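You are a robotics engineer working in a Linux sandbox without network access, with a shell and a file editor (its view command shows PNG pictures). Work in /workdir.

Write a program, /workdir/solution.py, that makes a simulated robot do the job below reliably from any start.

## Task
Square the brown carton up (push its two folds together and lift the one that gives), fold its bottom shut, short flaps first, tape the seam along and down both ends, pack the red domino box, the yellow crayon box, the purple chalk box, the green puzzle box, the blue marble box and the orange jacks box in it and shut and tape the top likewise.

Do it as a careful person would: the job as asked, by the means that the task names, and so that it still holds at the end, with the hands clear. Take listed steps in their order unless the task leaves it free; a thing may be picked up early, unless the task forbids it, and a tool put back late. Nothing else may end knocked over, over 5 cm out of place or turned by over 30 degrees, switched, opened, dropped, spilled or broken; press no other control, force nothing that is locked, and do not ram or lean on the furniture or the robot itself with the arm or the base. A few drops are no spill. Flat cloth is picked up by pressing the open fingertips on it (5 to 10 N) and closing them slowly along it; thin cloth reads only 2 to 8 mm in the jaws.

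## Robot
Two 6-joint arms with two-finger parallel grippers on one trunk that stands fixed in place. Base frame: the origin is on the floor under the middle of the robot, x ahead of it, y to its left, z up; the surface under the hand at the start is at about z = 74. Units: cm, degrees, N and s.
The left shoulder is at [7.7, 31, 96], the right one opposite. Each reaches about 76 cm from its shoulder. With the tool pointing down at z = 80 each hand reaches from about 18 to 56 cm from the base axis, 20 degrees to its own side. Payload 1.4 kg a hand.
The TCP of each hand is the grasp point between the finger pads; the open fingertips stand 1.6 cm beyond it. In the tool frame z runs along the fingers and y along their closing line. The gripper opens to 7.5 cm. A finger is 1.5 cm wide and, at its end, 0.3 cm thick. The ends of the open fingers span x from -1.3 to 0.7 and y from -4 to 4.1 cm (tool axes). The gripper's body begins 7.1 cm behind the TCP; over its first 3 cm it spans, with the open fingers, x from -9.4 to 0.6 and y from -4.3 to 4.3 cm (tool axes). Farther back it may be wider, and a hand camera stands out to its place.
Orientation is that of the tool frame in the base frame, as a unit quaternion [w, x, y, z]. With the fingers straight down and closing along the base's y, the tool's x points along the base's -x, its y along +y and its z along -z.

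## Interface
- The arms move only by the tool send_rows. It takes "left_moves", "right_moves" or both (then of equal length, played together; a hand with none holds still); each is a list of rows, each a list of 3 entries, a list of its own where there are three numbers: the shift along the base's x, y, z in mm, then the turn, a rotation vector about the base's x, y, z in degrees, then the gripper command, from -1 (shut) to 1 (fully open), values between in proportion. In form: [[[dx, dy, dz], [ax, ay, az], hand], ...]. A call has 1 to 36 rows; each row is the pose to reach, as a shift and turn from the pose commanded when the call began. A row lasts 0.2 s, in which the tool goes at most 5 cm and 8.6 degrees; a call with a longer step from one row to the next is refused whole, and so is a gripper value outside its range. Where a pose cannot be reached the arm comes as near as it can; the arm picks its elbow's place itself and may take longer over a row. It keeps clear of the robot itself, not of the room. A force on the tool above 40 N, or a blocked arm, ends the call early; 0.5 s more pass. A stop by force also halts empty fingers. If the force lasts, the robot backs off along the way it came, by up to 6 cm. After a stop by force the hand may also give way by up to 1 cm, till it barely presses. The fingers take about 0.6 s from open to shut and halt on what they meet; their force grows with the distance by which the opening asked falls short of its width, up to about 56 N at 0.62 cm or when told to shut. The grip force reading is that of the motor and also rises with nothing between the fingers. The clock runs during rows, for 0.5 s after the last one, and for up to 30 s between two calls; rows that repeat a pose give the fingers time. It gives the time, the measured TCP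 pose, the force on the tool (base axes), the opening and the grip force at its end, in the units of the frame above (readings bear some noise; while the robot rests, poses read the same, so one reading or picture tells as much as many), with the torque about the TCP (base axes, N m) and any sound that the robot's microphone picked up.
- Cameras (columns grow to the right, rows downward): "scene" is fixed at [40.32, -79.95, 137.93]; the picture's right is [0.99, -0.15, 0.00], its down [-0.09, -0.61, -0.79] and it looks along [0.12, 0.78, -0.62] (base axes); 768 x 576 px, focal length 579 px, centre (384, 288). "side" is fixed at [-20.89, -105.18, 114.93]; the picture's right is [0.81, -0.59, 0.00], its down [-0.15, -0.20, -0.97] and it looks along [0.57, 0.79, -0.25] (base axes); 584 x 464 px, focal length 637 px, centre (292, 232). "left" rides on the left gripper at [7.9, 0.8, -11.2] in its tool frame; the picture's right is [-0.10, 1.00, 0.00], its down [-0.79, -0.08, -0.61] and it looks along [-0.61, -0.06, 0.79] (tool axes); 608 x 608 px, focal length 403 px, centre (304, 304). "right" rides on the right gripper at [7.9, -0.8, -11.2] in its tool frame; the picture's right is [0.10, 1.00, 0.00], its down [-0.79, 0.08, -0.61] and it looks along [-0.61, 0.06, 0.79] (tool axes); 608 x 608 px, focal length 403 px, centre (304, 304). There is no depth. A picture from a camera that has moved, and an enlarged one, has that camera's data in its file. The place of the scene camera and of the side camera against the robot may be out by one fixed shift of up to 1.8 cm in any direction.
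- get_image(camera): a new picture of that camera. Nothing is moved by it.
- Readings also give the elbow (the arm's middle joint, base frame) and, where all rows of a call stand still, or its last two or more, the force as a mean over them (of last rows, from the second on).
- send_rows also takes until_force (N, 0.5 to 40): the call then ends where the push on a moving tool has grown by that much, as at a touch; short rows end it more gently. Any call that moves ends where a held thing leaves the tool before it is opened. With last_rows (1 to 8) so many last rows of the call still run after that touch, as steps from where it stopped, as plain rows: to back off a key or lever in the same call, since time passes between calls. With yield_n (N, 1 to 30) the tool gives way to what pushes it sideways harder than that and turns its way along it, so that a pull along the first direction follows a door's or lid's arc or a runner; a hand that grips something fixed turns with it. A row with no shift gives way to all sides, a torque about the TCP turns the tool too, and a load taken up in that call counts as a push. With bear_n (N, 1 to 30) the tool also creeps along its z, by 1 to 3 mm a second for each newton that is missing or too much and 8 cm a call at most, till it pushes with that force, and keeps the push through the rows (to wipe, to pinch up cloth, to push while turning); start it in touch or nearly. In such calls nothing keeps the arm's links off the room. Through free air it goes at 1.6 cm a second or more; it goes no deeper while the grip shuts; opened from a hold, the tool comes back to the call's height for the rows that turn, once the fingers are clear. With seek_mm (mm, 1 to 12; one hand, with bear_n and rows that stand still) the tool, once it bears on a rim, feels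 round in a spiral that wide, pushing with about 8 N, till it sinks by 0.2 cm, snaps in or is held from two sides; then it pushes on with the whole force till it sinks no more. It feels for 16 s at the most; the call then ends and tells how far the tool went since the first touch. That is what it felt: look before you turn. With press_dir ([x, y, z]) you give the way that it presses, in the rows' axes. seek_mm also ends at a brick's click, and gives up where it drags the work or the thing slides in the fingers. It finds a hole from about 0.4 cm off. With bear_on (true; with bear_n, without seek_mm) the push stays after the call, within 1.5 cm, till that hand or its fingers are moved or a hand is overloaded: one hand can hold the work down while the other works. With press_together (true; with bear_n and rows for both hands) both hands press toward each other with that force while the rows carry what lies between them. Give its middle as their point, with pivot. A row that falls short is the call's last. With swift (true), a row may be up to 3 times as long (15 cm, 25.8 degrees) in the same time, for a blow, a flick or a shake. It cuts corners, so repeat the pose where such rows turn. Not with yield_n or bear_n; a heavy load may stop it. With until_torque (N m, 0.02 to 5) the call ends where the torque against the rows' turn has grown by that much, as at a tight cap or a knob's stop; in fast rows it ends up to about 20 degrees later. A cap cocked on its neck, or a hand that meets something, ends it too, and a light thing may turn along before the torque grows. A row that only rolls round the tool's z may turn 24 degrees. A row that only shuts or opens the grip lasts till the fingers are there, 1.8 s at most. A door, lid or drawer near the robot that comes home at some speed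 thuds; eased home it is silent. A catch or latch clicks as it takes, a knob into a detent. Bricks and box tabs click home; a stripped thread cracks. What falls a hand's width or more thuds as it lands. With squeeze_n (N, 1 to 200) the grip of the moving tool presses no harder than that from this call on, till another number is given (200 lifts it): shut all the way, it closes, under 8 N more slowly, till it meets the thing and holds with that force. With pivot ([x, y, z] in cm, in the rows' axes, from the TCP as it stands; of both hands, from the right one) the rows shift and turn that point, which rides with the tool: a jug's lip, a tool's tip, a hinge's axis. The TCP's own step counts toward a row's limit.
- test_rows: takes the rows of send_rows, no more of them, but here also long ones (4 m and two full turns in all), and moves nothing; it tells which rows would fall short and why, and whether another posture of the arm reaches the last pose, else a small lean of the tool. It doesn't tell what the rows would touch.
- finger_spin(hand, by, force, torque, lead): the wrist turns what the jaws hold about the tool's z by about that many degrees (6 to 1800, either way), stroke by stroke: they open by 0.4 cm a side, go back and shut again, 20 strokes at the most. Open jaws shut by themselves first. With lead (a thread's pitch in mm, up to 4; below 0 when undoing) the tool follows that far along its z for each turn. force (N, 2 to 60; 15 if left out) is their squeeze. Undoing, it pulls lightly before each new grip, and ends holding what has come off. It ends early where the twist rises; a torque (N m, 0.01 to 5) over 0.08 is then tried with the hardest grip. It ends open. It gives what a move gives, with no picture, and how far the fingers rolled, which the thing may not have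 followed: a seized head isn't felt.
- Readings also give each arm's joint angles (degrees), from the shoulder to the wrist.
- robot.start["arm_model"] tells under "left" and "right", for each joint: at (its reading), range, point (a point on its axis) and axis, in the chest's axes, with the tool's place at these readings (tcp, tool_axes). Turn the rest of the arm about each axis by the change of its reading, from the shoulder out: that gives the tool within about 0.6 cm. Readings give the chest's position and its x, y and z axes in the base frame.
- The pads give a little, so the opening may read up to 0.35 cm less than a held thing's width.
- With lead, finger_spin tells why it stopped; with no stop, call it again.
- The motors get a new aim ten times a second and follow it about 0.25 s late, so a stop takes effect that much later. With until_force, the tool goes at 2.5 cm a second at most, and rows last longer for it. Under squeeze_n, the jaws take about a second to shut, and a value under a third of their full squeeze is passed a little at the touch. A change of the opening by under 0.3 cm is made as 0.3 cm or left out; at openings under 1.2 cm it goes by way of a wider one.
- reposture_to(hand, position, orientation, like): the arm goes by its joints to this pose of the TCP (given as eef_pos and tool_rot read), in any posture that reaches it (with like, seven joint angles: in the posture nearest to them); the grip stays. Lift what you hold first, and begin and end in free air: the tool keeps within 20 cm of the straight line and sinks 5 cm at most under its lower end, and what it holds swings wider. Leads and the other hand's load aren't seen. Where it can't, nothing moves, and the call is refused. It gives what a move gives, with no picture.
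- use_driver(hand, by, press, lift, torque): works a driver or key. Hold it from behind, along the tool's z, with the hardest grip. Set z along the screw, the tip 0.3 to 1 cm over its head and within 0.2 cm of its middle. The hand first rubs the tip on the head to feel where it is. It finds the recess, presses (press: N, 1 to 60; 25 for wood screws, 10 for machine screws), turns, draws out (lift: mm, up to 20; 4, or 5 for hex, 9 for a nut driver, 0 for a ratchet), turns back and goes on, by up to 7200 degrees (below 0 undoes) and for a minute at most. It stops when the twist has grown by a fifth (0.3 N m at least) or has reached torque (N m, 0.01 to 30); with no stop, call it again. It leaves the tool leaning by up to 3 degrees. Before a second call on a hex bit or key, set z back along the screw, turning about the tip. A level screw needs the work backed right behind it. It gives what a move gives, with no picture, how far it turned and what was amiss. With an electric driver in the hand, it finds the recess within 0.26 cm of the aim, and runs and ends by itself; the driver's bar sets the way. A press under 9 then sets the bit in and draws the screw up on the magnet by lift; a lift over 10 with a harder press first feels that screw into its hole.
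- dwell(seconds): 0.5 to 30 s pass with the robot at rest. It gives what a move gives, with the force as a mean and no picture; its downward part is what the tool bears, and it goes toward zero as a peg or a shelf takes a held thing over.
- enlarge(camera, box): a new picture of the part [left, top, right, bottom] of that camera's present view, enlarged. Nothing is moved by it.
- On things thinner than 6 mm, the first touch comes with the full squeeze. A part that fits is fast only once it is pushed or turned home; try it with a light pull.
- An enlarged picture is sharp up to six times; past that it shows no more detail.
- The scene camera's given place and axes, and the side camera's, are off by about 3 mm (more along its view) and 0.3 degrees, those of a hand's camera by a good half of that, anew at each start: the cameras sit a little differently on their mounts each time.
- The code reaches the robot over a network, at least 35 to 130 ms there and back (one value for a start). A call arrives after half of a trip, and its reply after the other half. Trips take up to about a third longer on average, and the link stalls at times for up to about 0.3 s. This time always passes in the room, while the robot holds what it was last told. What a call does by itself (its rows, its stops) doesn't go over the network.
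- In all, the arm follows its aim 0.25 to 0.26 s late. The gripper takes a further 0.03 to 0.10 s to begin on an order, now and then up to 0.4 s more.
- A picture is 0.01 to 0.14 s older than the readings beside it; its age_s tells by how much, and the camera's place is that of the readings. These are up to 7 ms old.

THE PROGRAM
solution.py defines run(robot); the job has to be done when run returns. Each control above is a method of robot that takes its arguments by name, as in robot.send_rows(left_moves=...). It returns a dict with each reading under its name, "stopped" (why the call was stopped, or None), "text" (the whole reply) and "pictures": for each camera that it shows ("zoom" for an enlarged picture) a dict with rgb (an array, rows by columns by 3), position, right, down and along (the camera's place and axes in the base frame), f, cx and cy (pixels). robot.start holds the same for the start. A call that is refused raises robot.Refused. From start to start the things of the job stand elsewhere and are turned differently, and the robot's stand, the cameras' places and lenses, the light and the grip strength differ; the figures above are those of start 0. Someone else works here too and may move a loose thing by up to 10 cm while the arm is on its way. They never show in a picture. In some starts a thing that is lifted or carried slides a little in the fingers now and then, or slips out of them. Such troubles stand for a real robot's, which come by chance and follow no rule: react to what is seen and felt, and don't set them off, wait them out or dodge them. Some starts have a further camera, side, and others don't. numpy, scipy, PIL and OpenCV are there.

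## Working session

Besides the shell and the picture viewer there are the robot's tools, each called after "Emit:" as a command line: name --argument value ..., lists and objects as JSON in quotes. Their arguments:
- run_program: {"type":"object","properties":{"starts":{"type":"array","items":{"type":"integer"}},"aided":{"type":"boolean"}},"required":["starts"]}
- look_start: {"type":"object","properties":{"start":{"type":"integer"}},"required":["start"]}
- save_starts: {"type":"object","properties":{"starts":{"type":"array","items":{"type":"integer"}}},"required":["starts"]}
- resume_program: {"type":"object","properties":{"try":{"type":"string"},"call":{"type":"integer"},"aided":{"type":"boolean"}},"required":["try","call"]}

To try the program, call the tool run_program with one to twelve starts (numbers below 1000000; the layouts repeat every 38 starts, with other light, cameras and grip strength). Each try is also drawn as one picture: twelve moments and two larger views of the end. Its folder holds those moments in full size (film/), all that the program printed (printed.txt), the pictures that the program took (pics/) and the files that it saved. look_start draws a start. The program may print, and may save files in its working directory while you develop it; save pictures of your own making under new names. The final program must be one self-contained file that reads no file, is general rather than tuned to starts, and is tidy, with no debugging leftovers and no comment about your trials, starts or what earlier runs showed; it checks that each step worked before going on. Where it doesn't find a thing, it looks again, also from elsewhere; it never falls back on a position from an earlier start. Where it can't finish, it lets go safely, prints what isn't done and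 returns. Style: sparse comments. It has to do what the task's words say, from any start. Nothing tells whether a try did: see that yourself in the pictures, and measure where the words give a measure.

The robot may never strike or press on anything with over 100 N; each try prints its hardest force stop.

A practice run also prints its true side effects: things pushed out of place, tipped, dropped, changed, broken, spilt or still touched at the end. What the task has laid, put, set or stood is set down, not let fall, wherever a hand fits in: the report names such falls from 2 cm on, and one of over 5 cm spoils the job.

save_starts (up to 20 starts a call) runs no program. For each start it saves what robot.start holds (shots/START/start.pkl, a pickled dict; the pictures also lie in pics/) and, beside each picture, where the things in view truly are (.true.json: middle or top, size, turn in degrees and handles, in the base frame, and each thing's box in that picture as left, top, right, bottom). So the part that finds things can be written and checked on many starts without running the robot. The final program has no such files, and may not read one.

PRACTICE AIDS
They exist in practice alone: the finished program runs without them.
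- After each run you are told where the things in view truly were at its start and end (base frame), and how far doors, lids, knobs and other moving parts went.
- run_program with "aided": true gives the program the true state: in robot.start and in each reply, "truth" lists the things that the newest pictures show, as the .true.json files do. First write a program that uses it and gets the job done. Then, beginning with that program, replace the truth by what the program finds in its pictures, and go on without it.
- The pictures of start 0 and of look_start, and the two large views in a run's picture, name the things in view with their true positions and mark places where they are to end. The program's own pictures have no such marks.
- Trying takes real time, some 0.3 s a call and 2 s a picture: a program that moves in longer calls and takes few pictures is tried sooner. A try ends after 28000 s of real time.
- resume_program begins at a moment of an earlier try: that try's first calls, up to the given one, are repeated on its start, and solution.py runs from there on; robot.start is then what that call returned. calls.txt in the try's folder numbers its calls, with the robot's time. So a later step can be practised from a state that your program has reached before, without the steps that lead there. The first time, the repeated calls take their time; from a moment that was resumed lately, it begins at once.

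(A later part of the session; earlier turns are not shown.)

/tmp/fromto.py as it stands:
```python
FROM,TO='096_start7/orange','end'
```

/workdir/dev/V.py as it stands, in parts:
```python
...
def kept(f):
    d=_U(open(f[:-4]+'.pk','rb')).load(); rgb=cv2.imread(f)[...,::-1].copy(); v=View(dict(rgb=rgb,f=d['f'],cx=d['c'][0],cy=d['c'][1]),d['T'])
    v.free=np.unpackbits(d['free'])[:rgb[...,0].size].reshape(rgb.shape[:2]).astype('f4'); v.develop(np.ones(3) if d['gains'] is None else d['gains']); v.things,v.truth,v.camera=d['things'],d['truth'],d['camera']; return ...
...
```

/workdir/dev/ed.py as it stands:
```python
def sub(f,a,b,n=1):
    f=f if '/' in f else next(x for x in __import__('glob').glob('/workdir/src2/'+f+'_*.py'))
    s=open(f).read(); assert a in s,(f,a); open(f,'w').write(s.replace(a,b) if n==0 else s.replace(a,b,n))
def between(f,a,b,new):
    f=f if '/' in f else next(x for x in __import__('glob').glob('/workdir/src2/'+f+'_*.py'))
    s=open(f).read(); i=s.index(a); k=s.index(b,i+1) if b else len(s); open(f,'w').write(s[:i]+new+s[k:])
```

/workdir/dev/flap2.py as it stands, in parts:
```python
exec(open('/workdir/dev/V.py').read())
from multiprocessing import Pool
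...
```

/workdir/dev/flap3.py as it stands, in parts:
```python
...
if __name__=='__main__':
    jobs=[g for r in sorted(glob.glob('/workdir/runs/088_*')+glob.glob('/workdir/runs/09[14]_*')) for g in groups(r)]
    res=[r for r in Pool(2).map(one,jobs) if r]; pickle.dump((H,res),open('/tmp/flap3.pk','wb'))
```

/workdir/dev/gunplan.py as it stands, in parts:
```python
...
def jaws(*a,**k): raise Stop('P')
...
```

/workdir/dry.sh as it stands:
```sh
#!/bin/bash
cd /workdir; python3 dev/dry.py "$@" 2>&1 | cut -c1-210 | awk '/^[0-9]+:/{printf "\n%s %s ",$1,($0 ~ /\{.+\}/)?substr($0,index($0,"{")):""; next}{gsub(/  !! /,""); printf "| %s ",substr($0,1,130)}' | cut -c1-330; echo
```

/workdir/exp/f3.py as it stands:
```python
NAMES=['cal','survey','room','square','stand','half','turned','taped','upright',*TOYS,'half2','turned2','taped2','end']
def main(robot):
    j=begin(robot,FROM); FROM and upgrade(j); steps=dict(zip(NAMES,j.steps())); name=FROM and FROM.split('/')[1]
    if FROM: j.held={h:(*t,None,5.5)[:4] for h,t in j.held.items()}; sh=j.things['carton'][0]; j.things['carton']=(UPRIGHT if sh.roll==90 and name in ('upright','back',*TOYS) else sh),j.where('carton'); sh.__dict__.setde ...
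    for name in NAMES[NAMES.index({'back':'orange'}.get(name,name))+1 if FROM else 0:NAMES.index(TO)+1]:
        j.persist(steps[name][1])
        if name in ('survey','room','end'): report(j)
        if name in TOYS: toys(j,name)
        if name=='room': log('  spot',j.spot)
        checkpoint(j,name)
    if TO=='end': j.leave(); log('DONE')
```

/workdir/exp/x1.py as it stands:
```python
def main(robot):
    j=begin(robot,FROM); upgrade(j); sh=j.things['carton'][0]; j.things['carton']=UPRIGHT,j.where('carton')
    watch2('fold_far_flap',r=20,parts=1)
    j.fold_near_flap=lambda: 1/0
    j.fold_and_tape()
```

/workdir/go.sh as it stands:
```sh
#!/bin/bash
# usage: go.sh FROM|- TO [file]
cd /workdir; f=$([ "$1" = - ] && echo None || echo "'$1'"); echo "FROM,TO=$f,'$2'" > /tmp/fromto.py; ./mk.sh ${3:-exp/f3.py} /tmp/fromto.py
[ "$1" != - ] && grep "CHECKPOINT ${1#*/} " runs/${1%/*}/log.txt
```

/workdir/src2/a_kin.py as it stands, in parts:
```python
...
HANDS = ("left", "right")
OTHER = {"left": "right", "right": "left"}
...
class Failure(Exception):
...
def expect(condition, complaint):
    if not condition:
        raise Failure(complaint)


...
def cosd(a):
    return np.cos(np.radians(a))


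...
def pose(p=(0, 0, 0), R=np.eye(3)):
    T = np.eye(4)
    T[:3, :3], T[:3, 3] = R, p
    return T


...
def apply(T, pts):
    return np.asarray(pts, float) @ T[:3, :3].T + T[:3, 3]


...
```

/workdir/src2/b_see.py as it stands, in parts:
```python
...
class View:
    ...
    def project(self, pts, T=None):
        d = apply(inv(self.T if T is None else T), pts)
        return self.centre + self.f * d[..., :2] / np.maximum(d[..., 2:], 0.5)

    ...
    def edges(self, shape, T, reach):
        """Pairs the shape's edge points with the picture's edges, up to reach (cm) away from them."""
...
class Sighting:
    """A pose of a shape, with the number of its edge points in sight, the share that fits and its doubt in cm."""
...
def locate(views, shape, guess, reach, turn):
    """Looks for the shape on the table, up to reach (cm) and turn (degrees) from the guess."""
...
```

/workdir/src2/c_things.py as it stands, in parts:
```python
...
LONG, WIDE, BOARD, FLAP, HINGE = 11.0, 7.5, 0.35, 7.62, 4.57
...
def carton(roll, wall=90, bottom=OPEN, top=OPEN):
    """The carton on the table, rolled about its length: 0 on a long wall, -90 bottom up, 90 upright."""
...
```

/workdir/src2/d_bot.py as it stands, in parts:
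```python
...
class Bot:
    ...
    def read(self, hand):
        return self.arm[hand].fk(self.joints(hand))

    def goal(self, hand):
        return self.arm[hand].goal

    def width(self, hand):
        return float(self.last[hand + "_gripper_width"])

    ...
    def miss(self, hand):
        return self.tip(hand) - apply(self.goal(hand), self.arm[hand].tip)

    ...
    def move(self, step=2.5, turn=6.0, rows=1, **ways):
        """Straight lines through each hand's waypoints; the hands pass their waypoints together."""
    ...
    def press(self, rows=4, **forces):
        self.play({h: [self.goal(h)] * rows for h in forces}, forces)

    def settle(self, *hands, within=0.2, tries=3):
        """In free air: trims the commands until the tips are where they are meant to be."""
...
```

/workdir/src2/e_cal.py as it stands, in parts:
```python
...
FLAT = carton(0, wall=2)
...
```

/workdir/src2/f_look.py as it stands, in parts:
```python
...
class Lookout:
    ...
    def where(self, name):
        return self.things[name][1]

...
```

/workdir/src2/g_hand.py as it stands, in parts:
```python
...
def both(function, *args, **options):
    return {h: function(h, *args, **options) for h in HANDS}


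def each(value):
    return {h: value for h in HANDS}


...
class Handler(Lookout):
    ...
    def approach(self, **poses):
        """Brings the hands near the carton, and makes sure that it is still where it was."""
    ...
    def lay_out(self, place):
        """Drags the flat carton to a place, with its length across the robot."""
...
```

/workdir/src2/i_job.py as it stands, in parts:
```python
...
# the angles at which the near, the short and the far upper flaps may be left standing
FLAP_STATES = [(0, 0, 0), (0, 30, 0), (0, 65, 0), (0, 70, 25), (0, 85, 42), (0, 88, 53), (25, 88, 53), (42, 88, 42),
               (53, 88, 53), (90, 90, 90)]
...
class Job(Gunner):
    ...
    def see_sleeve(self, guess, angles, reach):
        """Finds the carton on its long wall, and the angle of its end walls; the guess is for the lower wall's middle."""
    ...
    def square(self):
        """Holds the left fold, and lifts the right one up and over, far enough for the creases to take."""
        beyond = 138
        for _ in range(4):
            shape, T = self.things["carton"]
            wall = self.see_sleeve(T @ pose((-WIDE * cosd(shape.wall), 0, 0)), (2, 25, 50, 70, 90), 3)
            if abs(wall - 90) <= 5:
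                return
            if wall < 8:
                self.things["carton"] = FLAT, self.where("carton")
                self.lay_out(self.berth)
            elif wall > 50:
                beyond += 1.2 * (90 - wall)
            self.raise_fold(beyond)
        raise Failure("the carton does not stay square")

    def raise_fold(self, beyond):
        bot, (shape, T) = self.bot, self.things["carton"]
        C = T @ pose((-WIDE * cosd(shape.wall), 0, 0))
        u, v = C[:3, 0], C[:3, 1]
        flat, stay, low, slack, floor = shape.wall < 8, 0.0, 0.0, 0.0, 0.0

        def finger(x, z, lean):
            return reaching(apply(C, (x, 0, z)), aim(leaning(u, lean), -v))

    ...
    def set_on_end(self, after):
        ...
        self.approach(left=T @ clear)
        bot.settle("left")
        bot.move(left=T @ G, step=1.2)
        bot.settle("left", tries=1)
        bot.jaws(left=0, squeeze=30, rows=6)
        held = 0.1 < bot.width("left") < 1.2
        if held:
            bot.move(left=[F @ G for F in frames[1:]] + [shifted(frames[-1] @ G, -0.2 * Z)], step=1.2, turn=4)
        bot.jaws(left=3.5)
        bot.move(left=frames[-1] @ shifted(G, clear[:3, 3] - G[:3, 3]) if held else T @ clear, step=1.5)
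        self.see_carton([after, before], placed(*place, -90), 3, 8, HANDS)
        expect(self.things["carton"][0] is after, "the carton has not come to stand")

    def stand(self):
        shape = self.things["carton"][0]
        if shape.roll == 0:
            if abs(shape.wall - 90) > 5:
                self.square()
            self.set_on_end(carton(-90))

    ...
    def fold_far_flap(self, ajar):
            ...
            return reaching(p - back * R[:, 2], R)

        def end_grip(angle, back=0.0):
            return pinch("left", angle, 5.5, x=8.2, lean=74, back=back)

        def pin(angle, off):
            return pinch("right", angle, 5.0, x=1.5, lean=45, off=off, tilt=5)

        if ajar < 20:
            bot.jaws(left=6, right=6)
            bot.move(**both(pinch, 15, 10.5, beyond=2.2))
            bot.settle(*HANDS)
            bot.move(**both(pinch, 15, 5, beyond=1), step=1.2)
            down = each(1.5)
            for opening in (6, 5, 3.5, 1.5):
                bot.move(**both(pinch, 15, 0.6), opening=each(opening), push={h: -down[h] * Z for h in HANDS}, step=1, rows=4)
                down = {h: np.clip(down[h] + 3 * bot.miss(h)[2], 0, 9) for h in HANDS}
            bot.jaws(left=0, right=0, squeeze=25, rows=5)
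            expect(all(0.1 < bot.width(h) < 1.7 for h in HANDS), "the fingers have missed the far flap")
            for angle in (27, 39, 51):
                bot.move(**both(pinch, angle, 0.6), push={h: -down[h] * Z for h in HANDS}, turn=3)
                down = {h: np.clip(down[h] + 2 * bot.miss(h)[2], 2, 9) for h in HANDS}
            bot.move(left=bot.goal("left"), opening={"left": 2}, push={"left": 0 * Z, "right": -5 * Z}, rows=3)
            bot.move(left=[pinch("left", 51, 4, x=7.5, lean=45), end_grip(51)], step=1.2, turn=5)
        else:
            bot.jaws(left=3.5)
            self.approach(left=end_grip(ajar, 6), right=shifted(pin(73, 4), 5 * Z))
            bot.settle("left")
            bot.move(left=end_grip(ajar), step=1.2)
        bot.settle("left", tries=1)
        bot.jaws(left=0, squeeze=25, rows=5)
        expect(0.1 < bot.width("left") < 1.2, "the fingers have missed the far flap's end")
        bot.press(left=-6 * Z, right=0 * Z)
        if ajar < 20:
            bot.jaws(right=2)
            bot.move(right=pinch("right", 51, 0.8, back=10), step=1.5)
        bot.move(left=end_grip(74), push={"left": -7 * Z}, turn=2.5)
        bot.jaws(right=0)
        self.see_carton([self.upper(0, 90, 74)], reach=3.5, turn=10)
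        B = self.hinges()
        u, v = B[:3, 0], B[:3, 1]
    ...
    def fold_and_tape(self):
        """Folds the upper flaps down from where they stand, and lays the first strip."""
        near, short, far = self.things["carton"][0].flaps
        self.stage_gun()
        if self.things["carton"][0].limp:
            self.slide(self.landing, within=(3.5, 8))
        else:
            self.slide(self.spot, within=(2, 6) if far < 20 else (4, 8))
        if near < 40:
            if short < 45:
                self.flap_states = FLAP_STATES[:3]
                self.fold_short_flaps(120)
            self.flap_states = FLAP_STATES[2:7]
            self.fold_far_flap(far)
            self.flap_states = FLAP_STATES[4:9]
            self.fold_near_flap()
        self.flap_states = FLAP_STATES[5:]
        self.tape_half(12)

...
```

```bash
cd /workdir && cut -c1-215 runs/096_start6/log.txt; awk '$1>=345 && $1<=392' runs/096_start6/trace.txt | cut -c1-180 | grep -v settle
```

```text
  found carton 0 (55.0,-25.7,-120) None
  cal sllllllrrrrrrrrs [0 4 5 3 2 2 3 2 1 3 1 1 2 1 2 0] (53.5,-26.2,-121) [-1.1 -0.3 -0.3  3.9 -0.5  2.2] [-0.5 -0.5  0.4  1.7 -0.6  1.9]
CHECKPOINT cal call 58 t 96.1 real 76
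   carton(53.5,-26.2,-121) sign(81.5,-32.3,2) gun(60.6,-57.3,-10)e[-0.7  0.1]-1 red(60.0,2.8,-19)e[0.  0.1]-1 yellow(40.3,-9.4,-5)e[-0.   0.2]0 purple(44.5,21.3,13)e[-0.   0.2]0 green(54.4,18.8,93)e[0.  0.1]0 blue(4
CHECKPOINT survey call 68 t 112.9 real 135
   carton(53.5,-26.2,-121) sign(81.5,-32.3,2) gun(60.6,-57.3,-10)e[-0.7  0.1]-1 purple(44.5,21.3,13)e[-0.   0.2]0 green(54.4,18.8,93)e[0.  0.1]0 orange(70.3,3.9,5)e[-0.  0.]0 blue(42.0,11.0,20)e[-0.3  0.3]-0 yellow(
  spot [ 45. -13.]
CHECKPOINT room call 131 t 219.7 real 204
  see square:1874>lay_out:1481 (47.0,-24.0,-90)->(48.1,-23.9,-94) r0 w2 n276 sh0.97 sc0.88 v1 | [48.7, -16.6, 74.2] yaw -94.0 tilt 0 wall 2.0 
CHECKPOINT square call 190 t 323.0 real 280
  !! STOP set_on_end:2022>jaws:828 row 1 (row 1: the arm can't take that pose from this posture; short by 0.0 cm and 4.0 degrees)
  see stand:2032>set_on_end:2024 (45.0,-11.4,-90)->(44.8,-12.0,-96) r-90 w90 n802 sh0.51 sc0.25 v3 | [38.0, -11.6, 86.1] yaw -90.0 tilt 90 wall 84.8 
CHECKPOINT stand call 212 t 370.1 real 313
  !! STOP move_gun:1622>put:1318 stopped in row 8 (right hand): the held thing left the tool; the commanded pose is now the measured one
  !! FAIL put:1318>travel:883 stopped in row 8 (right hand): the held thing left the tool; the commanded pose is now the measured 
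  found gun 0 (58.6,-59.7,6) ([55.3, -61.3, 76.9], 6.0, 0)
  see persist:2375>recover:2361 (44.8,-12.0,-96)->(44.8,-12.1,-96) r-90 w90 n809 sh0.53 sc0.25 v3 | [38.0, -11.6, 86.1] yaw -90.0 tilt 90 wall 84.8 
  !! FAIL push_short_flaps:2092>approach:1460 the carton has moved
  see persist:2375>recover:2361 (45.3,-12.5,-90)->(45.4,-11.7,-92) r-90 w90 n787 sh0.61 sc0.12 v3 | [38.0, -11.6, 86.1] yaw -90.0 tilt 90 wall 84.8 
  see fold_and_tape:2251>fold_short_flaps:2075 (45.4,-11.7,-92)->(42.9,-11.3,-90) r-90 w90 n713 sh0.41 sc0.04 v3 | [39.5, -10.6, 86.1] yaw -67.0 tilt 90 wall 66.0 fbf=-13 lbf=26 rbf=4
  !! FAIL spread_long_flaps:2058>approach:1460 the carton has moved
  see persist:2375>recover:2361 (47.9,-13.8,-67)->(47.8,-13.4,-67) r-90 w90 n739 sh0.34 sc-0.04 v3 | [39.5, -10.6, 86.1] yaw -67.0 tilt 90 wall 66.0 fbf=-13 lbf=26 rbf=4
  see slide:1576>clamp:1554 (45.0,-11.4,-90)->(40.6,-13.7,-73) r-90 w90 n642 sh0.39 sc0.07 v3 | [37.6, -13.7, 86.1] yaw -47.0 tilt 90 wall 62.5 fbf=-13 lbf=22 rbf=4
  see slide:1576>clamp:1554 (40.6,-13.7,-73)->(41.6,-14.2,-68) r-90 w90 n739 sh0.41 sc0.05 v3 | [38.0, -15.1, 86.1] yaw -47.0 tilt 90 wall 66.9 fbf=-13 lbf=22 rbf=4
  see slide:1576>clamp:1554 (41.6,-14.2,-68)->(42.6,-14.7,-64) r-90 w90 n746 sh0.38 sc0.11 v3 | [38.5, -16.2, 86.1] yaw -45.0 tilt 90 wall 70.2 fbf=-13 lbf=22 rbf=4
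  !! FAIL clamp:1540>approach:1460 the carton has moved
  see persist:2375>recover:2361 (46.8,-15.1,-44)->(44.3,-10.6,-47) r-90 w90 n722 sh0.36 sc0.01 v3 | [38.5, -16.2, 86.1] yaw -45.0 tilt 90 wall 70.2 fbf=-13 lbf=22 rbf=4
  !! FAIL clamp:1540>approach:1460 the carton has moved
  see persist:2375>recover:2361 (46.9,-15.0,-45)->(43.9,-10.6,-47) r-90 w90 n619 sh0.37 sc-0.04 v3 | [38.5, -16.2, 86.1] yaw -45.0 tilt 90 wall 70.2 fbf=-13 lbf=22 rbf=4
  !! FAIL clamp:1540>approach:1460 the carton has moved
  see persist:2375>recover:2361 (46.9,-14.9,-45)->(43.9,-10.5,-46) r-90 w90 n617 sh0.35 sc-0.03 v3 | [38.5, -16.2, 86.1] yaw -45.0 tilt 90 wall 70.3 fbf=-13 lbf=22 rbf=4
  !! FAIL clamp:1540>approach:1460 the carton has moved
  see persist:2375>recover:2361 (46.8,-14.9,-45)->(43.9,-10.8,-48) r-90 w90 n715 sh0.34 sc-0.03 v3 | [38.5, -16.2, 86.1] yaw -45.0 tilt 90 wall 70.3 fbf=-13 lbf=22 rbf=4
  !! FAIL clamp:1540>approach:1460 the carton has moved
  see persist:2375>recover:2361 (46.8,-14.9,-45)->(43.9,-10.5,-46) r-90 w90 n623 sh0.33 sc-0.02 v3 | [38.5, -16.2, 86.1] yaw -45.0 tilt 90 wall 70.3 fbf=-13 lbf=22 rbf=4
  !! FAIL clamp:1540>approach:1460 the carton has moved
ABORT Moved('the carton has moved') [('main', 2603), ('persist', 2376), ('fold_and_tape', 2245), ('slide', 1576), ('<genexpr>', 1576), ('clamp', 1540), ('approach', 1460)]
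  TRUE abort [38.5, -16.2, 86.1] yaw -45.0 tilt 90 wall 70.3 lbf=22 rbf=4
345 glance:1081>travel:883 l [ 34.    0.6 101.5] e[-0.2  0.  -0.1] r1 w0.0
348 glance:1081>travel:883 r [ 32.8 -19.9 105.4] e[ 0.  -0.2 -0.1] r0 w0.0
352 clamp:1539>jaws:828 l [ 34.1   0.4 101.6] e[-0.  -0.1  0. ] r1 w0.0 r [ 32.7 -19.9 105.3] e[-0.  -0.2 -0.1] r0 w0.0
353 approach:1453>travel:883 l [42.3 -0.4 90.6] e[-0.  -0.1  0.1] r1 w0.0
354 approach:1453>travel:883 r [ 53.1 -26.7  90.4] e[-0.3 -0.  -0.1] r0 w0.0
360 slide:1576>clamp:1541 l [42.9 -0.9 85.4] e[ 0.2  0.2 -0.1] r0 w0.0 r [ 53.1 -25.7  85.6] e[0.1 0.1 0.1] r0 w0.0
362 slide:1576>clamp:1543 l [43.6 -3.4 86.5] e[ 0.2 -0.8  1. ] r2 w0.0 p[ 2. -5. -0.] r [ 51.6 -23.1  84.9] e[-0.8  1.3 -0.6] r3 w0.0 p[-2.  5. -0.]
363 slide:1576>clamp:1550 l [44.9 -4.  87.8] e[ 0.5 -1.8  1.5] r4 w0.0 p[ 1. -5. -0.] r [ 47.6 -21.4  86.1] e[-0.9  1.3 -0.2] r3 w0.0 p[-1.  5. -0.]
364 slide:1576>clamp:1550 l [44.  -1.3 87.5] e[-0.3 -1.7  1.2] r4 w0.0 p[ 0. -5. -0.] r [ 46.5 -22.1  86.1] e[-0.8  1.5 -0.2] r3 w0.0 p[-0.  5. -0.]
365 slide:1576>clamp:1550 l [44.9 -0.9 87.5] e[-0.4 -1.9  1.2] r4 w0.0 p[ 0. -5. -0.] r [ 45.1 -22.1  86.1] e[-0.7  1.4 -0.2] r3 w0.0 p[-0.  5. -0.]
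366 slide:1576>clamp:1552 l [44.9 -0.6 85.7] e[-0.1 -0.3  0.2] r1 w0.0 r [ 44.9 -22.1  85.2] e[-0.1  0.4 -0.3] r1 w0.0
367 slide:1576>clamp:1553 l [44.8  2.7 90. ] e[-0.2 -0.2 -0.5] r1 w0.0 r [ 45.1 -25.6  90.4] e[ 0.1  0.1 -0.1] r0 w0.0
368 stand_back:910>travel:883 l [ 19.7  43.3 100.2] e[-0.2 -0.1  0.2] r0 w0.0
369 stand_back:910>travel:883 r [ 34.8 -29.9 100.2] e[-0.  0. -0.] r0 w0.0
371 glance:1081>travel:883 l [ 34.1   0.3 105.5] e[ 0.2 -0.2  0.1] r0 w0.0
374 glance:1081>travel:883 r [ 27.1 -20.3 102.1] e[ 0.  -0.3  0.4] r1 w0.0
378 clamp:1539>jaws:828 l [ 34.1   0.2 105.6] e[ 0.2 -0.2  0.1] r0 w0.0 r [ 27.1 -20.3 102. ] e[ 0.  -0.3  0.4] r1 w0.0
379 approach:1453>travel:883 l [36.3 -0.  90.3] e[-0.1 -0.  -0.2] r1 w0.0
380 approach:1453>travel:883 r [ 44.6 -27.4  90.2] e[-0.2 -0.  -0.3] r0 w0.0
386 slide:1576>clamp:1541 l [36.8 -0.9 85.6] e[0.1 0.1 0.1] r0 w0.0 r [ 44.5 -26.3  85.4] e[-0.   0.1 -0.1] r0 w0.0
388 slide:1576>clamp:1543 l [38.1 -3.5 87. ] e[ 0.9 -1.1  1.5] r4 w0.0 p[ 1. -5. -0.] r [ 43.1 -23.7  85.1] e[-1.   1.3 -0.4] r4 w0.0 p[-1.  5. -0.]
389 slide:1576>clamp:1552 l [38.  -3.4 86. ] e[ 0.6 -0.1  0.5] r2 w0.0 r [ 43.7 -23.8  85.1] e[-0.1  0.3 -0.4] r1 w0.0
390 slide:1576>clamp:1553 l [36.2 -0.  90.2] e[-0.2 -0.  -0.3] r0 w0.0 r [ 44.9 -27.4  90.2] e[ 0.1 -0.  -0.3] r1 w0.0
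391 stand_back:910>travel:883 l [ 20.   43.4 100. ] e[ 0.  -0.  -0.1] r0 w0.0
392 stand_back:910>travel:883 r [ 33.8 -37.1 100.1] e[-0.  0. -0.] r0 w0.0
```

```bash
cd /workdir && cat > /tmp/a.py <<'E'
exec(open('/workdir/dev/V.py').read())
for d in sorted(glob.glob('runs/088_*')+glob.glob('runs/096_*')):
    out=[]
    for f in sorted(glob.glob(d+'/s*_see_sleeve_scene.png'))[1:]:
        v=kept(f); T=v.truth; w={k.split()[2]:t['now'] for k,t in T.items() if k.endswith('wall') and 'now' in t}
        tw=w.get('left',w.get('right',180-w['back'] if 'back' in w else None))
        sh,G=v.things['carton']; guess=G@pose((-WIDE*cosd(sh.wall),0,0)); views=[v]
        def attempt(views, angle, T, reach): return locate(views, carton(0, angle), T @ pose((WIDE * cosd(angle), 0, 0)), reach, 2 * reach)
        seen = max((attempt(views, a, guess, 3) for a in (70,90)), key=lambda s: s.merit)
        for step in (6, 3, 1):
            wall = seen.shape.wall; T = seen.T @ pose((-WIDE * cosd(wall), 0, 0))
            seen = max([seen] + [attempt(views, a, T, 0.5) for a in (wall - step, wall + step) if a > 1], key=lambda s: s.merit)
        T = seen.T @ pose((-WIDE * cosd(seen.shape.wall), 0, 0)); sh=carton(0,90)
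        # continuous fit
        ms=[]
        for a in range(seen.shape.wall-4,seen.shape.wall+5):
            s=Sighting(views,carton(0,a),T@pose((WIDE*cosd(a),0,0)),(0.5,0.3,0.2)); p,at,n,c=v.edges(s.shape,s.T,0.35); sc=np.linalg.norm(v.T[:3,3]-s.T[:3,3])/v.f
            r=((v.project(apply(s.T,p))-at)*n).sum(1)*sc; ms.append((np.exp(-(r/0.1)**2).sum()/c,a))
        out.append(f'true {tw} seen {seen.shape.wall} fine {max(ms)[1]} sh{seen.share:.2f}')
    print(d,out)
E
python3 /tmp/a.py
```

```text
runs/088_start1 ['true 91.1 seen 91 fine 91 sh0.95']
runs/088_start2 ['true 90.9 seen 91 fine 91 sh0.92']
runs/088_start3 ['true 91.2 seen 92 fine 91 sh0.94']
runs/088_start4 ['true 91.3 seen 91 fine 91 sh0.94']
runs/088_start5 []
runs/088_start6 ['true 91.0 seen 92 fine 91 sh0.92']
runs/088_start7 ['true 91.1 seen 92 fine 91 sh0.94']
runs/088_start8 ['true 91.2 seen 92 fine 91 sh0.95']
runs/096_start0 ['true 91.0 seen 91 fine 91 sh0.91']
runs/096_start1 ['true 90.2 seen 90 fine 90 sh0.94']
runs/096_start2 ['true 90.7 seen 91 fine 91 sh0.91']
runs/096_start3 ['true 91.3 seen 91 fine 91 sh0.91']
runs/096_start4 ['true 91.1 seen 91 fine 91 sh0.92']
runs/096_start5 []
runs/096_start6 ['true 86.5 seen 87 fine 87 sh0.93']
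runs/096_start7 ['true 89.9 seen 90 fine 90 sh0.95']
runs/096_start8 ['true 91.4 seen 92 fine 91 sh0.97']
runs/096_start9 ['true 90.9 seen 91 fine 90 sh0.97']
```

```bash
cd /workdir && cat > /tmp/e.py <<'E'
exec(open('/workdir/dev/ed.py').read())
between('i',"        beyond = 138\n","    def raise_fold","""        beyond = 140
        for least in (89, 89, 87, 85, 85):
            shape, T = self.things["carton"]
            wall = self.see_sleeve(T @ pose((-WIDE * cosd(shape.wall), 0, 0)), (2, 25, 50, 70, 90), 3)
            if least <= wall <= 98:
                return
            if wall < 8:
                self.things["carton"] = FLAT, self.where("carton")
                self.lay_out(self.berth)
            elif wall > 78:
                beyond += 0.6 * (91 - wall)
            self.raise_fold(beyond)
        raise Failure("the carton does not stay square")

""")
sub('i',"if abs(shape.wall - 90) > 5:","if abs(shape.wall - 90) > 8:")
between('i',"""        if ajar < 20:
            bot.jaws(left=6, right=6)""","""            bot.move(left=bot.goal("left"), opening={"left": 2}""","""        def turn_in(first):
            \"\"\"One hand pinches first; the other keeps its short flap down until the far one covers it.\"\"\"
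            second, down = OTHER[first], each(1.5)
            bot.move(**both(pinch, 15, 10.5, beyond=2.2))
            bot.settle(*HANDS)
            bot.move(**both(pinch, 15, 5, beyond=1), step=1.2)
            for opening in (6, 5, 3.5, 1.5):
                bot.move(**both(pinch, 15, 0.6), opening={first: opening, second: max(opening, 3.5)},
                         push={h: -down[h] * Z for h in HANDS}, step=1, rows=4)
                down = {h: np.clip(down[h] + 3 * bot.miss(h)[2], 0, 9) for h in HANDS}
            for hand, angles in ((first, (22, 29, 36)), (second, (43, 51))):
                bot.jaws(**{hand: 0}, squeeze=25, rows=5)
                expect(0.1 < bot.width(hand) < 1.7, "the fingers have missed the far flap")
                for angle in angles:
                    bot.move(**both(pinch, angle, 0.6), push={h: -down[h] * Z for h in HANDS}, turn=3)
                    down = {h: np.clip(down[h] + 2.5 * bot.miss(h)[2], 2, 9) for h in HANDS}
                    if bot.miss(first)[2] > 1.9:
                        bot.move(**both(pinch, 15, 0.6), push=each(0 * Z), turn=3)
                        bot.jaws(left=6, right=6)
                        bot.move(**both(pinch, 15, 5, beyond=1), step=1.2)
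                        return False
            return True

        if ajar < 20:
            bot.jaws(left=6, right=6)
            order = HANDS if self.things["carton"][0].roll > 0 else HANDS[::-1]
            expect(any(map(turn_in, order)), "the far flap jams on the short ones")
""")
sub('i',"FLAP_STATES = [(0, 0, 0), (0, 30, 0), (0, 65, 0), (0, 70, 25),","FLAP_STATES = [(0, 0, 0), (0, 30, 0), (0, 65, 0), (0, 75, 12), (0, 80, 28),")
sub('i',"FLAP_STATES[2:7]","FLAP_STATES[2:8]")
sub('i',"FLAP_STATES[4:9]","FLAP_STATES[5:10]")
sub('i',"FLAP_STATES[5:]\n","FLAP_STATES[6:]\n")
sub('i',"""            bot.jaws(left=3.5)
            self.approach(left=end_grip(ajar, 6)""","""            self.flap_states = [state for state in self.flap_states if state[2] != ajar]
            bot.jaws(left=3.5)
            self.approach(left=end_grip(ajar, 6)""")
E
python3 /tmp/e.py; grep -n "FLAP_STATES" src2/i_job.py; sed -i "s/watch2('fold_far_flap',r=20,parts=1)/watch2('turn_in',r=20,parts=1)/" exp/x1.py; ./go.sh 096_start7/orange end exp/x1.py
```

```text
8:FLAP_STATES = [(0, 0, 0), (0, 30, 0), (0, 65, 0), (0, 75, 12), (0, 80, 28), (0, 85, 42), (0, 88, 53), (25, 88, 53), (42, 88, 42),
18:    inside, effort, flap_states = dict.fromkeys(TOYS, 0.0), 7, FLAP_STATES[:1]
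460:                self.flap_states = FLAP_STATES[:3]
462:            self.flap_states = FLAP_STATES[2:8]
464:            self.flap_states = FLAP_STATES[5:10]
466:        self.flap_states = FLAP_STATES[6:]
479:            self.flap_states = FLAP_STATES[:1]
built
CHECKPOINT orange call 1066 t 1823.7 real 1450
```

Emit:
resume_program --try "096_start7" --call 1066 --aided true

```text
start 7: the program ran to its end; ended at 2058 s after 165 calls; force stops 0; side effects: post carton back top is still touched; picture: runs/099_start7/film.png
truly, at the start (base frame, cm): red domino box middle [37.0, 0.8, 75.7], turned 1.0 degrees; brown carton inside top [54.3, -8.3, 81.8], turned -147.0 degrees; yellow crayon box middle [53.9, 12.4, 75.1], turned -168.0 degrees; purple chalk box middle [67.9, 22.2, 75.3], turned 113.0 degrees; green puzzle box middle [47.9, 23.6, 75.8], turned -121.0 degrees; blue marble box middle [39.6, 9.9, 75.8], turned 96.0 degrees; orange jacks box middle [57.4, 28.9, 75.5], turned 114.0 degrees; brown carton right bottom flap middle [36.7, -15.2, 74.4], turned to -0.0 degrees (shut 90.0, open 0.0); brown carton back bottom flap middle [39.4, -12.9, 75.1], turned to 0.0 degrees (shut 90.0, open 0.0); brown carton right wall middle [41.0, -21.8, 74.4], turned to 2.0 degrees (shut 90.0, open 0.0); brown carton back wall middle [44.0, -19.9, 75.1], turned to 178.0 degrees (shut 90.0, open 0.0); brown carton right top flap middle [45.5, -28.5, 74.4], turned to -0.0 degrees (shut 90.0, open 0.0); brown carton back top flap middle [48.6, -26.9, 75.1], turned to 0.0 degrees (shut 90.0, open 0.0); brown carton front bottom flap middle [51.9, -4.7, 74.2], turned to 0.0 degrees (shut 90.0, open 0.0); brown carton left bottom flap middle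 [55.0, -3.0, 74.8], turned to 0.0 degrees (shut 90.0, open 0.0); brown carton left wall middle [59.4, -9.7, 74.8], turned to 2.0 degrees (shut 90.0, open 0.0)
truly, at the end (base frame, cm): brown carton middle [33.4, -11.8, 78.7], turned 81.0 degrees; purple chalk box middle [37.1, -16.5, 76.0], turned 80.0 degrees; green puzzle box middle [43.6, -18.2, 76.5], turned 81.0 degrees; blue marble box middle [37.4, -11.7, 78.9], turned -94.0 degrees; orange jacks box middle [44.1, -12.2, 79.7], turned -95.0 degrees; brown carton back top flap middle [44.8, -13.2, 83.3], turned to 90.3 degrees (shut 90.0, open 0.0); brown carton left top flap middle [39.7, -20.1, 82.9], turned to 90.0 degrees (shut 90.0, open 0.0); brown carton back wall middle [48.6, -13.8, 78.7], turned to 92.1 degrees (shut 90.0, open 0.0); brown carton left wall middle [39.2, -23.8, 78.7], turned to 87.9 degrees (shut 90.0, open 0.0); brown carton right top flap middle [42.3, -5.6, 82.9], turned to 90.0 degrees (shut 90.0, open 0.0); brown carton front top flap middle [33.3, -11.8, 87.1], turned to -1.2 degrees (shut 90.0, open 0.0); brown carton back bottom flap middle [44.8, -13.2, 74.2], turned to 90.0 degrees (shut 90.0, open 0.0); brown carton left bottom flap middle [39.7, -20.1, 74.5], turned to 89.7 degrees (shut 90.0, open 0.0); brown carton front bottom flap middle [37.1, -12.4, 74.2], turned to 90.0 degrees (shut 90.0, open 0.0); brown carton right wall middle [42.8, -1.8, 78.7], turned to 87.9 degrees (shut 90.0, open 0.0); leaflet middle [82.8, -20.1, 87.3], turned -98.0 degrees
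truly, parts that move: brown carton right bottom flap turns from 90 (shut) to 0 (open) degrees: -0 at the start, -0 to 89.7 on the way, 89.7 at the end; brown carton back bottom flap turns from 90 (shut) to 0 (open) degrees: 0 at the start, 0 to 90 on the way, 90 at the end; brown carton right wall turns from 90 (shut) to 0 (open) degrees: 2 at the start, 2 to 87.9 on the way, 87.9 at the end; brown carton back wall turns from 90 (shut) to 0 (open) degrees: 178 at the start, 92.1 to 178 on the way, 92.1 at the end; brown carton right top flap turns from 90 (shut) to 0 (open) degrees: -0 at the start, -1.3 to 102.7 on the way, 90 at the end; brown carton back top flap turns from 90 (shut) to 0 (open) degrees: 0 at the start, -11.7 to 90.3 on the way, 90.3 at the end; brown carton front bottom flap turns from 90 (shut) to 0 (open) degrees: 0 at the start, 0 to 90 on the way, 90 at the end; brown carton left bottom flap turns from 90 (shut) to 0 (open) degrees: 0 at the start, 0 to 89.7 on the way, 89.7 at the end
```

```bash
cd /workdir && cut -c1-200 runs/099_start7/log.txt | tail -32 | sed 's/ [lrfb]bf=90//g'; grep -E "fold_far|turn_in" runs/099_start7/trace.txt | tail -22 | cut -c1-190
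```

```text
  see slide:1589>clamp:1567 (43.0,-13.0,-90)->(43.5,-12.5,-93) r90 w90 n826 sh0.60 sc0.42 v3 | [35.8, -12.9, 78.7] yaw 86.0 tilt 90 wall 87.5 ftf=6
  see fold_and_tape:2279>fold_short_flaps:2089 (43.5,-12.5,-93)->(43.3,-12.4,-95) r90 w90 n847 sh0.64 sc0.43 v3 | [35.6, -12.5, 78.7] yaw 85.0 tilt 90 wall 87.5 ftf=6
  see fold_short_flaps:2086>spread_long_flaps:2081 (43.3,-12.4,-95)->(43.2,-12.5,-93) r90 w90 n832 sh0.66 sc0.49 v3 | [35.6, -12.7, 78.7] yaw 86.0 tilt 90 wall 87.5
  see fold_and_tape:2279>fold_short_flaps:2088 (43.2,-12.5,-93)->(43.1,-12.8,-95) r90 w90 n395 sh0.41 sc0.19 v3 | [35.6, -12.7, 78.7] yaw 86.0 tilt 90 wall 87.5 ltf=66 rtf=55
  TRUE turn_in2141 [35.6, -12.7, 78.7] yaw 86.0 tilt 90 wall 87.5 ltf=66 rtf=55
       l [50.4 -7.8 94.1] e[-0.1 -0.2  0.8] w5.98 | r [ 49.5 -19.   93. ] e[-0.   0.1 -0.3] w5.98
  TRUE turn_in2143 [35.6, -12.7, 78.7] yaw 86.0 tilt 90 wall 87.5 ltf=66 rtf=58
       l [50.4 -7.3 87.1] e[-0.3  0.3 -1. ] w5.98 | r [ 49.8 -19.1  88.5] e[ 0.  -0.   0.4] w5.98
  TRUE turn_in2145 [35.6, -12.7, 78.7] yaw 86.0 tilt 90 wall 87.5 ltf=92 rtf=88
       l [50.8 -7.5 84.1] e[-0.1  0.   0.3] w5.98 | r [ 49.7 -19.   84.3] e[-0.3  0.1  0.5] w5.98
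  TRUE turn_in2145 [35.6, -12.7, 78.7] yaw 86.0 tilt 90 wall 87.5 ltf=94 rtf=90
       l [50.7 -7.6 83.8] e[-0.1 -0.   0. ] w5.11 | r [ 49.6 -19.1  83.9] e[-0.4  0.1  0.1] w5.08
  TRUE turn_in2145 [35.6, -12.7, 78.7] yaw 86.0 tilt 90 wall 87.5 ltf=91 rtf=87
       l [51.  -7.6 83.9] e[ 0.1 -0.   0.1] w3.67 | r [ 50.  -19.1  84. ] e[ 0.1 -0.   0.2] w3.71
  TRUE turn_in2145 [35.6, -12.8, 78.7] yaw 86.0 tilt 90 wall 87.5 btf=4 ltf=90 rtf=86
       l [51.7 -7.7 84.1] e[ 0.8 -0.1  0.3] w1.57 | r [ 50.  -19.2  84. ] e[ 0.1 -0.1  0.2] w3.36
  TRUE turn_in2152 [35.9, -12.8, 78.7] yaw 87.0 tilt 90 wall 87.9 btf=20 ltf=96 rtf=87
       l [50.9 -7.8 84.1] e[ 0.1 -0.3  0.4] w0.32 | r [ 49.6 -19.3  83.8] e[-0.2 -0.2  0. ] w3.36
  TRUE turn_in2152 [35.9, -12.8, 78.7] yaw 87.0 tilt 90 wall 87.9 btf=27 ltf=104 rtf=88
       l [50.8 -7.7 84. ] e[ 0.1 -0.2  0.3] w0.32 | r [ 49.3 -19.4  83.5] e[-0.5 -0.3 -0.3] w3.39
  TRUE turn_in2152 [35.9, -12.8, 78.7] yaw 87.0 tilt 90 wall 87.9 btf=34 ltf=111 rtf=88
       l [50.7 -7.7 83.9] e[ 0.  -0.1  0.2] w0.32 | r [ 49.1 -19.5  83.2] e[-0.6 -0.4 -0.5] w3.39
  TRUE turn_in2152 [35.8, -12.7, 78.7] yaw 86.0 tilt 90 wall 87.9 btf=43 ltf=86 rtf=88
       l [50.5 -7.7 83.8] e[-0.1 -0.2  0.1] w0.32 | r [ 50.  -19.6  83.9] e[ 0.4 -0.5  0.2] w0.32
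  TRUE turn_in2152 [35.7, -12.7, 78.7] yaw 86.0 tilt 90 wall 87.9 btf=51 ltf=88 rtf=89
       l [50.3 -7.7 83.5] e[-0.3 -0.2 -0. ] w0.32 | r [ 49.9 -19.6  83.8] e[ 0.3 -0.4  0.2] w0.32
  see fold_and_tape:2281>fold_far_flap:2182 (43.1,-12.8,-95)->(41.3,-12.5,-100) r90 w90 n211 sh0.81 sc0.68 v1 | [33.8, -11.9, 78.7] yaw 80.0 tilt 90 wall 87.9 btf=74 ltf=88 rtf=89
  see fold_and_tape:2281>fold_far_flap:2193 (41.3,-12.5,-100)->(41.0,-12.4,-100) r90 w90 n293 sh0.60 sc0.40 v2 | [33.4, -11.8, 78.7] yaw 81.0 tilt 90 wall 87.9 btf=90 ltf=90 rtf=90
ABORT ZeroDivisionError('division by zero') [('main', 2630), ('fold_and_tape', 2283), ('<lambda>', 2629)]
  TRUE abort [33.4, -11.8, 78.7] yaw 81.0 tilt 90 wall 87.9 btf=90 ltf=90 rtf=90
1200 fold_far_flap:2164>turn_in:2152 l [50.9 -7.8 84.1] e[ 0.1 -0.3  0.4] r1 w0.32 p[-0. -0. -4.] r [ 49.6 -19.3  83.8] e[-0.2 -0.2  0. ] r1 w3.36 p[-0. -0. -5.]
1202 fold_far_flap:2164>turn_in:2152 l [50.8 -7.7 84. ] e[ 0.1 -0.2  0.3] r2 w0.32 p[-0. -0. -5.] r [ 49.3 -19.4  83.5] e[-0.5 -0.3 -0.3] r2 w3.39 p[-0. -0. -5.]
1204 fold_far_flap:2164>turn_in:2152 l [50.7 -7.7 83.9] e[ 0.  -0.1  0.2] r2 w0.32 p[-0. -0. -5.] r [ 49.1 -19.5  83.2] e[-0.6 -0.4 -0.5] r2 w3.39 p[-0. -0. -4.]
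1206 turn_in:2149>jaws:834 l [50.7 -7.7 83.9] e[-0.  -0.1  0.2] r1 w0.32 p[-0. -0. -5.] r [ 50.2 -19.5  84. ] e[ 0.5 -0.4  0.3] r2 w0.32 p[-0. -0. -4.]
1207 fold_far_flap:2164>turn_in:2152 l [50.5 -7.7 83.8] e[-0.1 -0.2  0.1] r1 w0.32 p[-0. -0. -6.] r [ 50.  -19.6  83.9] e[ 0.4 -0.5  0.2] r1 w0.32 p[-0. -0. -3.]
1209 fold_far_flap:2164>turn_in:2152 l [50.3 -7.7 83.5] e[-0.3 -0.2 -0. ] r1 w0.32 p[-0. -0. -6.] r [ 49.9 -19.6  83.8] e[ 0.3 -0.4  0.2] r1 w0.32 p[-0. -0. -3.]
1211 fold_and_tape:2281>fold_far_flap:2165 l [50.3 -7.5 83.5] e[-0.2  0.  -0.1] r1 w1.93 r [ 49.9 -19.6  83.8] e[ 0.3 -0.5  0.2] r1 w0.32 p[-0. -0. -5.]
1212 fold_and_tape:2281>fold_far_flap:2166 l [46.9 -4.9 86.1] e[-0.1 -0.1 -0.6] r1 w1.96 r [ 49.9 -19.5  83.8] e[ 0.3 -0.4  0.2] r1 w0.32 p[-0. -0. -5.]
1213 fold_far_flap:2173>settle:808 l [46.9 -5.  86.4] e[-0.  -0.2 -0.2] r0 w1.96 r [ 49.9 -19.5  83.8] e[ 0.3 -0.4  0.2] r1 w0.32 p[-0. -0. -5.]
1214 fold_far_flap:2174>jaws:834 l [47.  -5.  86.7] e[ 0.1 -0.2  0. ] r1 w0.28 r [ 49.9 -19.5  83.8] e[ 0.3 -0.4  0.2] r1 w0.32 p[-0. -0. -5.]
1215 fold_and_tape:2281>fold_far_flap:2176 l [46.9 -5.  86.5] e[-0.  -0.2 -0.2] r0 w0.28 p[-0. -0. -6.] r [ 49.9 -19.5  84. ] e[ 0.3 -0.4  0.4] r1 w0.32
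1216 fold_far_flap:2178>jaws:834 l [46.9 -5.  86.5] e[-0.1 -0.1 -0.2] r0 w0.28 p[-0. -0. -6.] r [ 50.3 -19.5  84.5] e[ 0.7 -0.4  0.9] r3 w1.99
1217 fold_and_tape:2281>fold_far_flap:2179 l [45.8 -5.3 86.5] e[-1.2 -0.5 -0.2] r3 w0.28 p[-0. -0. -6.] r [ 42.3 -23.6  88.8] e[-0.1  0.3 -0.2] r1 w1.99
1218 fold_and_tape:2281>fold_far_flap:2180 l [44.8 -5.4 84.3] e[-1.2 -0.6 -0.4] r4 w0.28 p[-0. -0. -7.]
1219 fold_far_flap:2181>jaws:834 l [44.8 -5.4 84.3] e[-1.2 -0.6 -0.4] r3 w0.28 p[-0. -0. -7.] r [ 41.7 -23.7  88.4] e[-0.7  0.1 -0.7] r2 w0.0
1221 fold_and_tape:2281>fold_far_flap:2185 l [44.8 -5.4 84.3] e[-1.2 -0.6 -0.4] r3 w0.28 p[-0. -0. -7.] r [ 44.8 -14.9  88.6] e[ 0.  -0.2  0.1] r1 w0.0
1222 fold_and_tape:2281>fold_far_flap:2187 l [44.7 -5.4 84.3] e[-1.2 -0.6 -0.5] r3 w0.32 p[-0. -0. -7.] r [ 44.  -14.6  85.5] e[ 0.2 -0.1  0.5] r1 w0.0
1223 fold_and_tape:2281>fold_far_flap:2188 l [44.8 -5.4 84.4] e[-1.1 -0.6 -0.3] r3 w0.32 r [ 43.8 -14.8  85. ] e[-0.  -0.3  0. ] r1 w0.0 p[ -1.  -1. -13.]
1224 fold_and_tape:2281>fold_far_flap:2189 l [44.8 -5.1 85.1] e[-0.2 -0.2 -0.7] r1 w2.97 r [ 43.7 -15.   84.5] e[-0.1 -0.5 -0.5] r2 w0.0 p[ -1.  -1. -13.]
1225 fold_and_tape:2281>fold_far_flap:2190 l [44.3  0.2 85.3] e[-0.2  0.1 -0.9] r1 w2.97 r [ 43.3 -15.   83.8] e[-0.5 -0.5 -1.2] r2 w0.0 p[ -1.  -1. -13.]
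1226 fold_and_tape:2281>fold_far_flap:2191 r [ 43.2 -15.   83.5] e[-0.3 -0.5  0. ] r2 w0.0 p[ -0.  -0. -17.]
1227 fold_and_tape:2281>fold_far_flap:2192 l [44.5  0.  93.8] e[-0.  -0.1 -0.3] r1 w2.97 r [ 43.2 -14.9  83.5] e[-0.3 -0.5  0. ] r2 w0.0 p[ -0.  -0. -17.]
```

```bash
cd /workdir && cat > /tmp/e.py <<'E'
exec(open('/workdir/dev/ed.py').read())
sub('i',"""            self.flap_states = [state for state in self.flap_states if state[2] != ajar]
""","")
sub('i',"""        expect(0.1 < bot.width("left") < 1.2, "the fingers have missed the far flap's end")
""","""        if not 0.1 < bot.width("left") < 1.2:
            self.flap_states = [state for state in self.flap_states if state[2] != ajar or ajar < 20]
            raise Failure("the fingers have missed the far flap's end")
""")
E
python3 /tmp/e.py; ./go.sh - end; sed -n 80,120p dev/dry.py; time ./dry.sh 2,5,10,11 -f -e
```

```text
built
            def __init__(self,views,shape,T,*a,**k): self.shape,self.T,self.sure,self.merit,self.share,self.count,self.score,self.doubt=shape,T,True,1,1,99,1,0; self.fair=True
        loc=G['locate']; G['locate']=lambda views,shape,T,*a,**k: S(views,shape,T) if G['_J'][0].gun_home is not None else loc(views,shape,T,*a,**k)
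    cmd=G['Arm'].command; LEAD={}
    def command(self,T,push):
        U=cmd(self,T,push)
        if np.any(push): k=G['origin'](('play','move','press','settle','command')); LEAD[k]=max(LEAD.get(k,0),G['gap'](T,U)[0])
        return U
    G['Arm'].command=command
    play=G['Bot'].play; EASE={}; eased=G['Linkage'].eased; last=[0]
    def easing(self,T,*a,**k):
        U=eased(self,T,*a,**k)
        if sys._getframe(2).f_code.co_name=='move' or sys._getframe(1).f_code.co_name=='move': last[0]=max(last[0],G['gap'](T,U)[1])
        return U
    G['Linkage'].eased=easing
    def playing(self,poses,push=None,**o):
        k=G['origin'](('play','move','press','settle','travel','playing')).split('>')[-1]
        if last[0]>4: EASE[k]=max(EASE.get(k,0),round(last[0]))
        last[0]=0; play(self,poses,push,**o)
        for h in poses:
            a=self.arm[h]; r=self.room(h,a.ik(a.goal)[0],but=('table','carton',*getattr(G['_J'][0],'_but',()))+(() if k.split(':')[0] not in ('take','put','release','draw_near','set_in') else tuple(self.obstacles)))
            if r<0: log('  !! ROOM',k,h,round(r,1))
    G['Bot'].play=playing
    m=Mock(); t0=time.time(); G['run'](m); L=open('log.txt').readlines(); seen=set(); out=''
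    for l in L:
        if ('-v' in sys.argv or '!!' in l or 'ABORT' in l) and l[:34] not in seen: out+=l[:250]; seen.add(l[:34])
    return f'{s}: {time.time()-t0:.0f}s calls {m.calls} rows {m.rows} pics {m.shots} tests {getattr(m,"tests",0)} '+(str({k:round(v,1) for k,v in LEAD.items() if v>9}) if '-l' in sys.argv else '')+(str({k:v for k,v in EASE.items() if v>12}) if '-e' in sys.argv else '')+'\n'+out
if __name__=='__main__':
    from multiprocessing import Pool
    S=range(38) if sys.argv[1]=='all' else [int(a) for a in sys.argv[1].split(',')]
    for o in Pool(2,maxtasksperchild=1).imap(one,S):
        if sys.argv[1]!='all' or o.count('\n')>1 or '{\'' in o: print(o,end='',flush=True)

2:  | ROOM push_short_flaps:2111 left -0.8 | ROOM push_short_flaps:2111 right -0.8 | FAIL fold_and_tape:2282>fold_far_flap:2176 the fingers have missed the far flap's end | ABORT Failure("the fingers have missed the far flap's end") [('main', 2632), ('persist', 2405), ('fold_and_tape', 2282), ('fold_fa 
5:  | ROOM push_short_flaps:2111 left -0.8 | ROOM push_short_flaps:2111 right -0.8 | FAIL fold_and_tape:2282>fold_far_flap:2176 the fingers have missed the far flap's end | ABORT Failure("the fingers have missed the far flap's end") [('main', 2632), ('persist', 2405), ('fold_and_tape', 2282), ('fold_fa 
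10:  | ROOM push_short_flaps:2111 left -0.8 | ROOM push_short_flaps:2111 right -0.8 | FAIL fold_and_tape:2282>fold_far_flap:2176 the fingers have missed the far flap's end | ABORT Failure("the fingers have missed the far flap's end") [('main', 2632), ('persist', 2405), ('fold_and_tape', 2282), ('fold_fa 
11:  | ROOM push_short_flaps:2111 left -0.8 | ROOM push_short_flaps:2111 right -0.8 | FAIL fold_and_tape:2282>fold_far_flap:2176 the fingers have missed the far flap's end | ABORT Failure("the fingers have missed the far flap's end") [('main', 2632), ('persist', 2405), ('fold_and_tape', 2282), ('fold_fa 

real	0m22.694s
user	0m43.859s
sys	0m0.641s
```

```bash
cd /workdir && cat > /tmp/e.py <<'E'
exec(open('/workdir/dev/ed.py').read())
between('i',"""        if not 0.1 < bot.width("left") < 1.2:""","""        bot.press(left=-6 * Z""","""        gripped = 0.1 < bot.width("left") < 1.2
        self.flap_states = [state for state in self.flap_states if gripped or ajar < 20 or state[2] != ajar]
        expect(gripped, "the fingers have missed the far flap's end")
""")
E
python3 /tmp/e.py; ./go.sh - end; time python3 dev/dry.py all -f -e 2>&1 | grep -v "ROOM push_short\|ROOM turn_in\|ROOM fold_\|ROOM strip\|ROOM go\|ROOM hold" | cut -c1-200 | awk '/^[0-9]+:/{printf "\n%s %s ",$1,($0 ~ /\{.+\}/)?substr($0,index($0,"{")):""; next}{gsub(/  !! /,""); printf "| %s ",substr($0,1,110)}' | cut -c1-300
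```

```text
built

0: {'tumble:1990': 13} 
1: {'tumble:1990': 13} 
2: {'tumble:1990': 13} 
3: {'tumble:1990': 13} | ROOM take:1284 left -0.1 
4: {'tumble:1990': 13} 
5: {'tumble:1990': 13} | ROOM drag:1408 left -0.0 
6: {'tumble:1990': 13} 
7: {'tumble:1990': 13} 
8: {'tumble:1990': 13} 
9: {'tumble:1990': 13} 
10: {'tumble:1990': 13} 
11: {'tumble:1990': 13} 
12: {'tumble:1990': 13} | ROOM drag:1408 right -0.1 | ROOM take:1272 left -0.8 | ROOM drag:1408 left -0.2 
13: {'tumble:1990': 13} | ROOM take:1272 right -0.9 
14: {'tumble:1990': 13} 
15: {'tumble:1990': 13} 
16:  | FAIL square:1888>lay_out:1487 the hands cannot reach the carton | ABORT Failure('the hands cannot reach the carton') [('main', 2632), ('persist', 2405), ('square', 1888), ('lay 
17: {'tumble:1990': 13} | ROOM drag:1408 left -0.3 
18: {'tumble:1990': 13} 
19: {'tumble:1990': 13} | ROOM take:1282 left -0.1 | ROOM take:1284 left -1.2 
20: {'tumble:1990': 13} 
21: {'tumble:1990': 13} 
22: {'tumble:1990': 13} 
23: {'tumble:1990': 13} | ROOM drag:1408 left -0.2 
24: {'tumble:1990': 13} | ROOM drag:1408 left -0.2 
25: {'tumble:1990': 13} 
26: {'tumble:1990': 13} 
27: {'tumble:1990': 13} 
28: {'tumble:1990': 13} | ROOM drag:1408 left -0.2 
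29: {'tumble:1990': 13} | ROOM take:1282 left -0.1 | ROOM take:1284 left -1.2 
30: {'tumble:1990': 13} 
31:  | FAIL survey:1208>search:1130 the blue is not to be found | FAIL move_gun:1622>draw_near:1426 the gun is out of reach | ABORT Failure('the gun is out of reach') [('main', 2632), ('persist', 2405), ('fold_and_tape', 2272), ('stage_ 
32: {'tumble:1990': 13} | ROOM put:1331 left -0.5 
33: {'tumble:1990': 13} | ROOM drag:1408 left -0.3 
34: {'tumble:1990': 13} 
35: {'tumble:1990': 13} 
36: {'tumble:1990': 13} | ROOM drag:1408 left -0.3 
37: {'tumble:1990': 13} 
real	9m2.918s
user	17m46.474s
sys	0m5.451s
```

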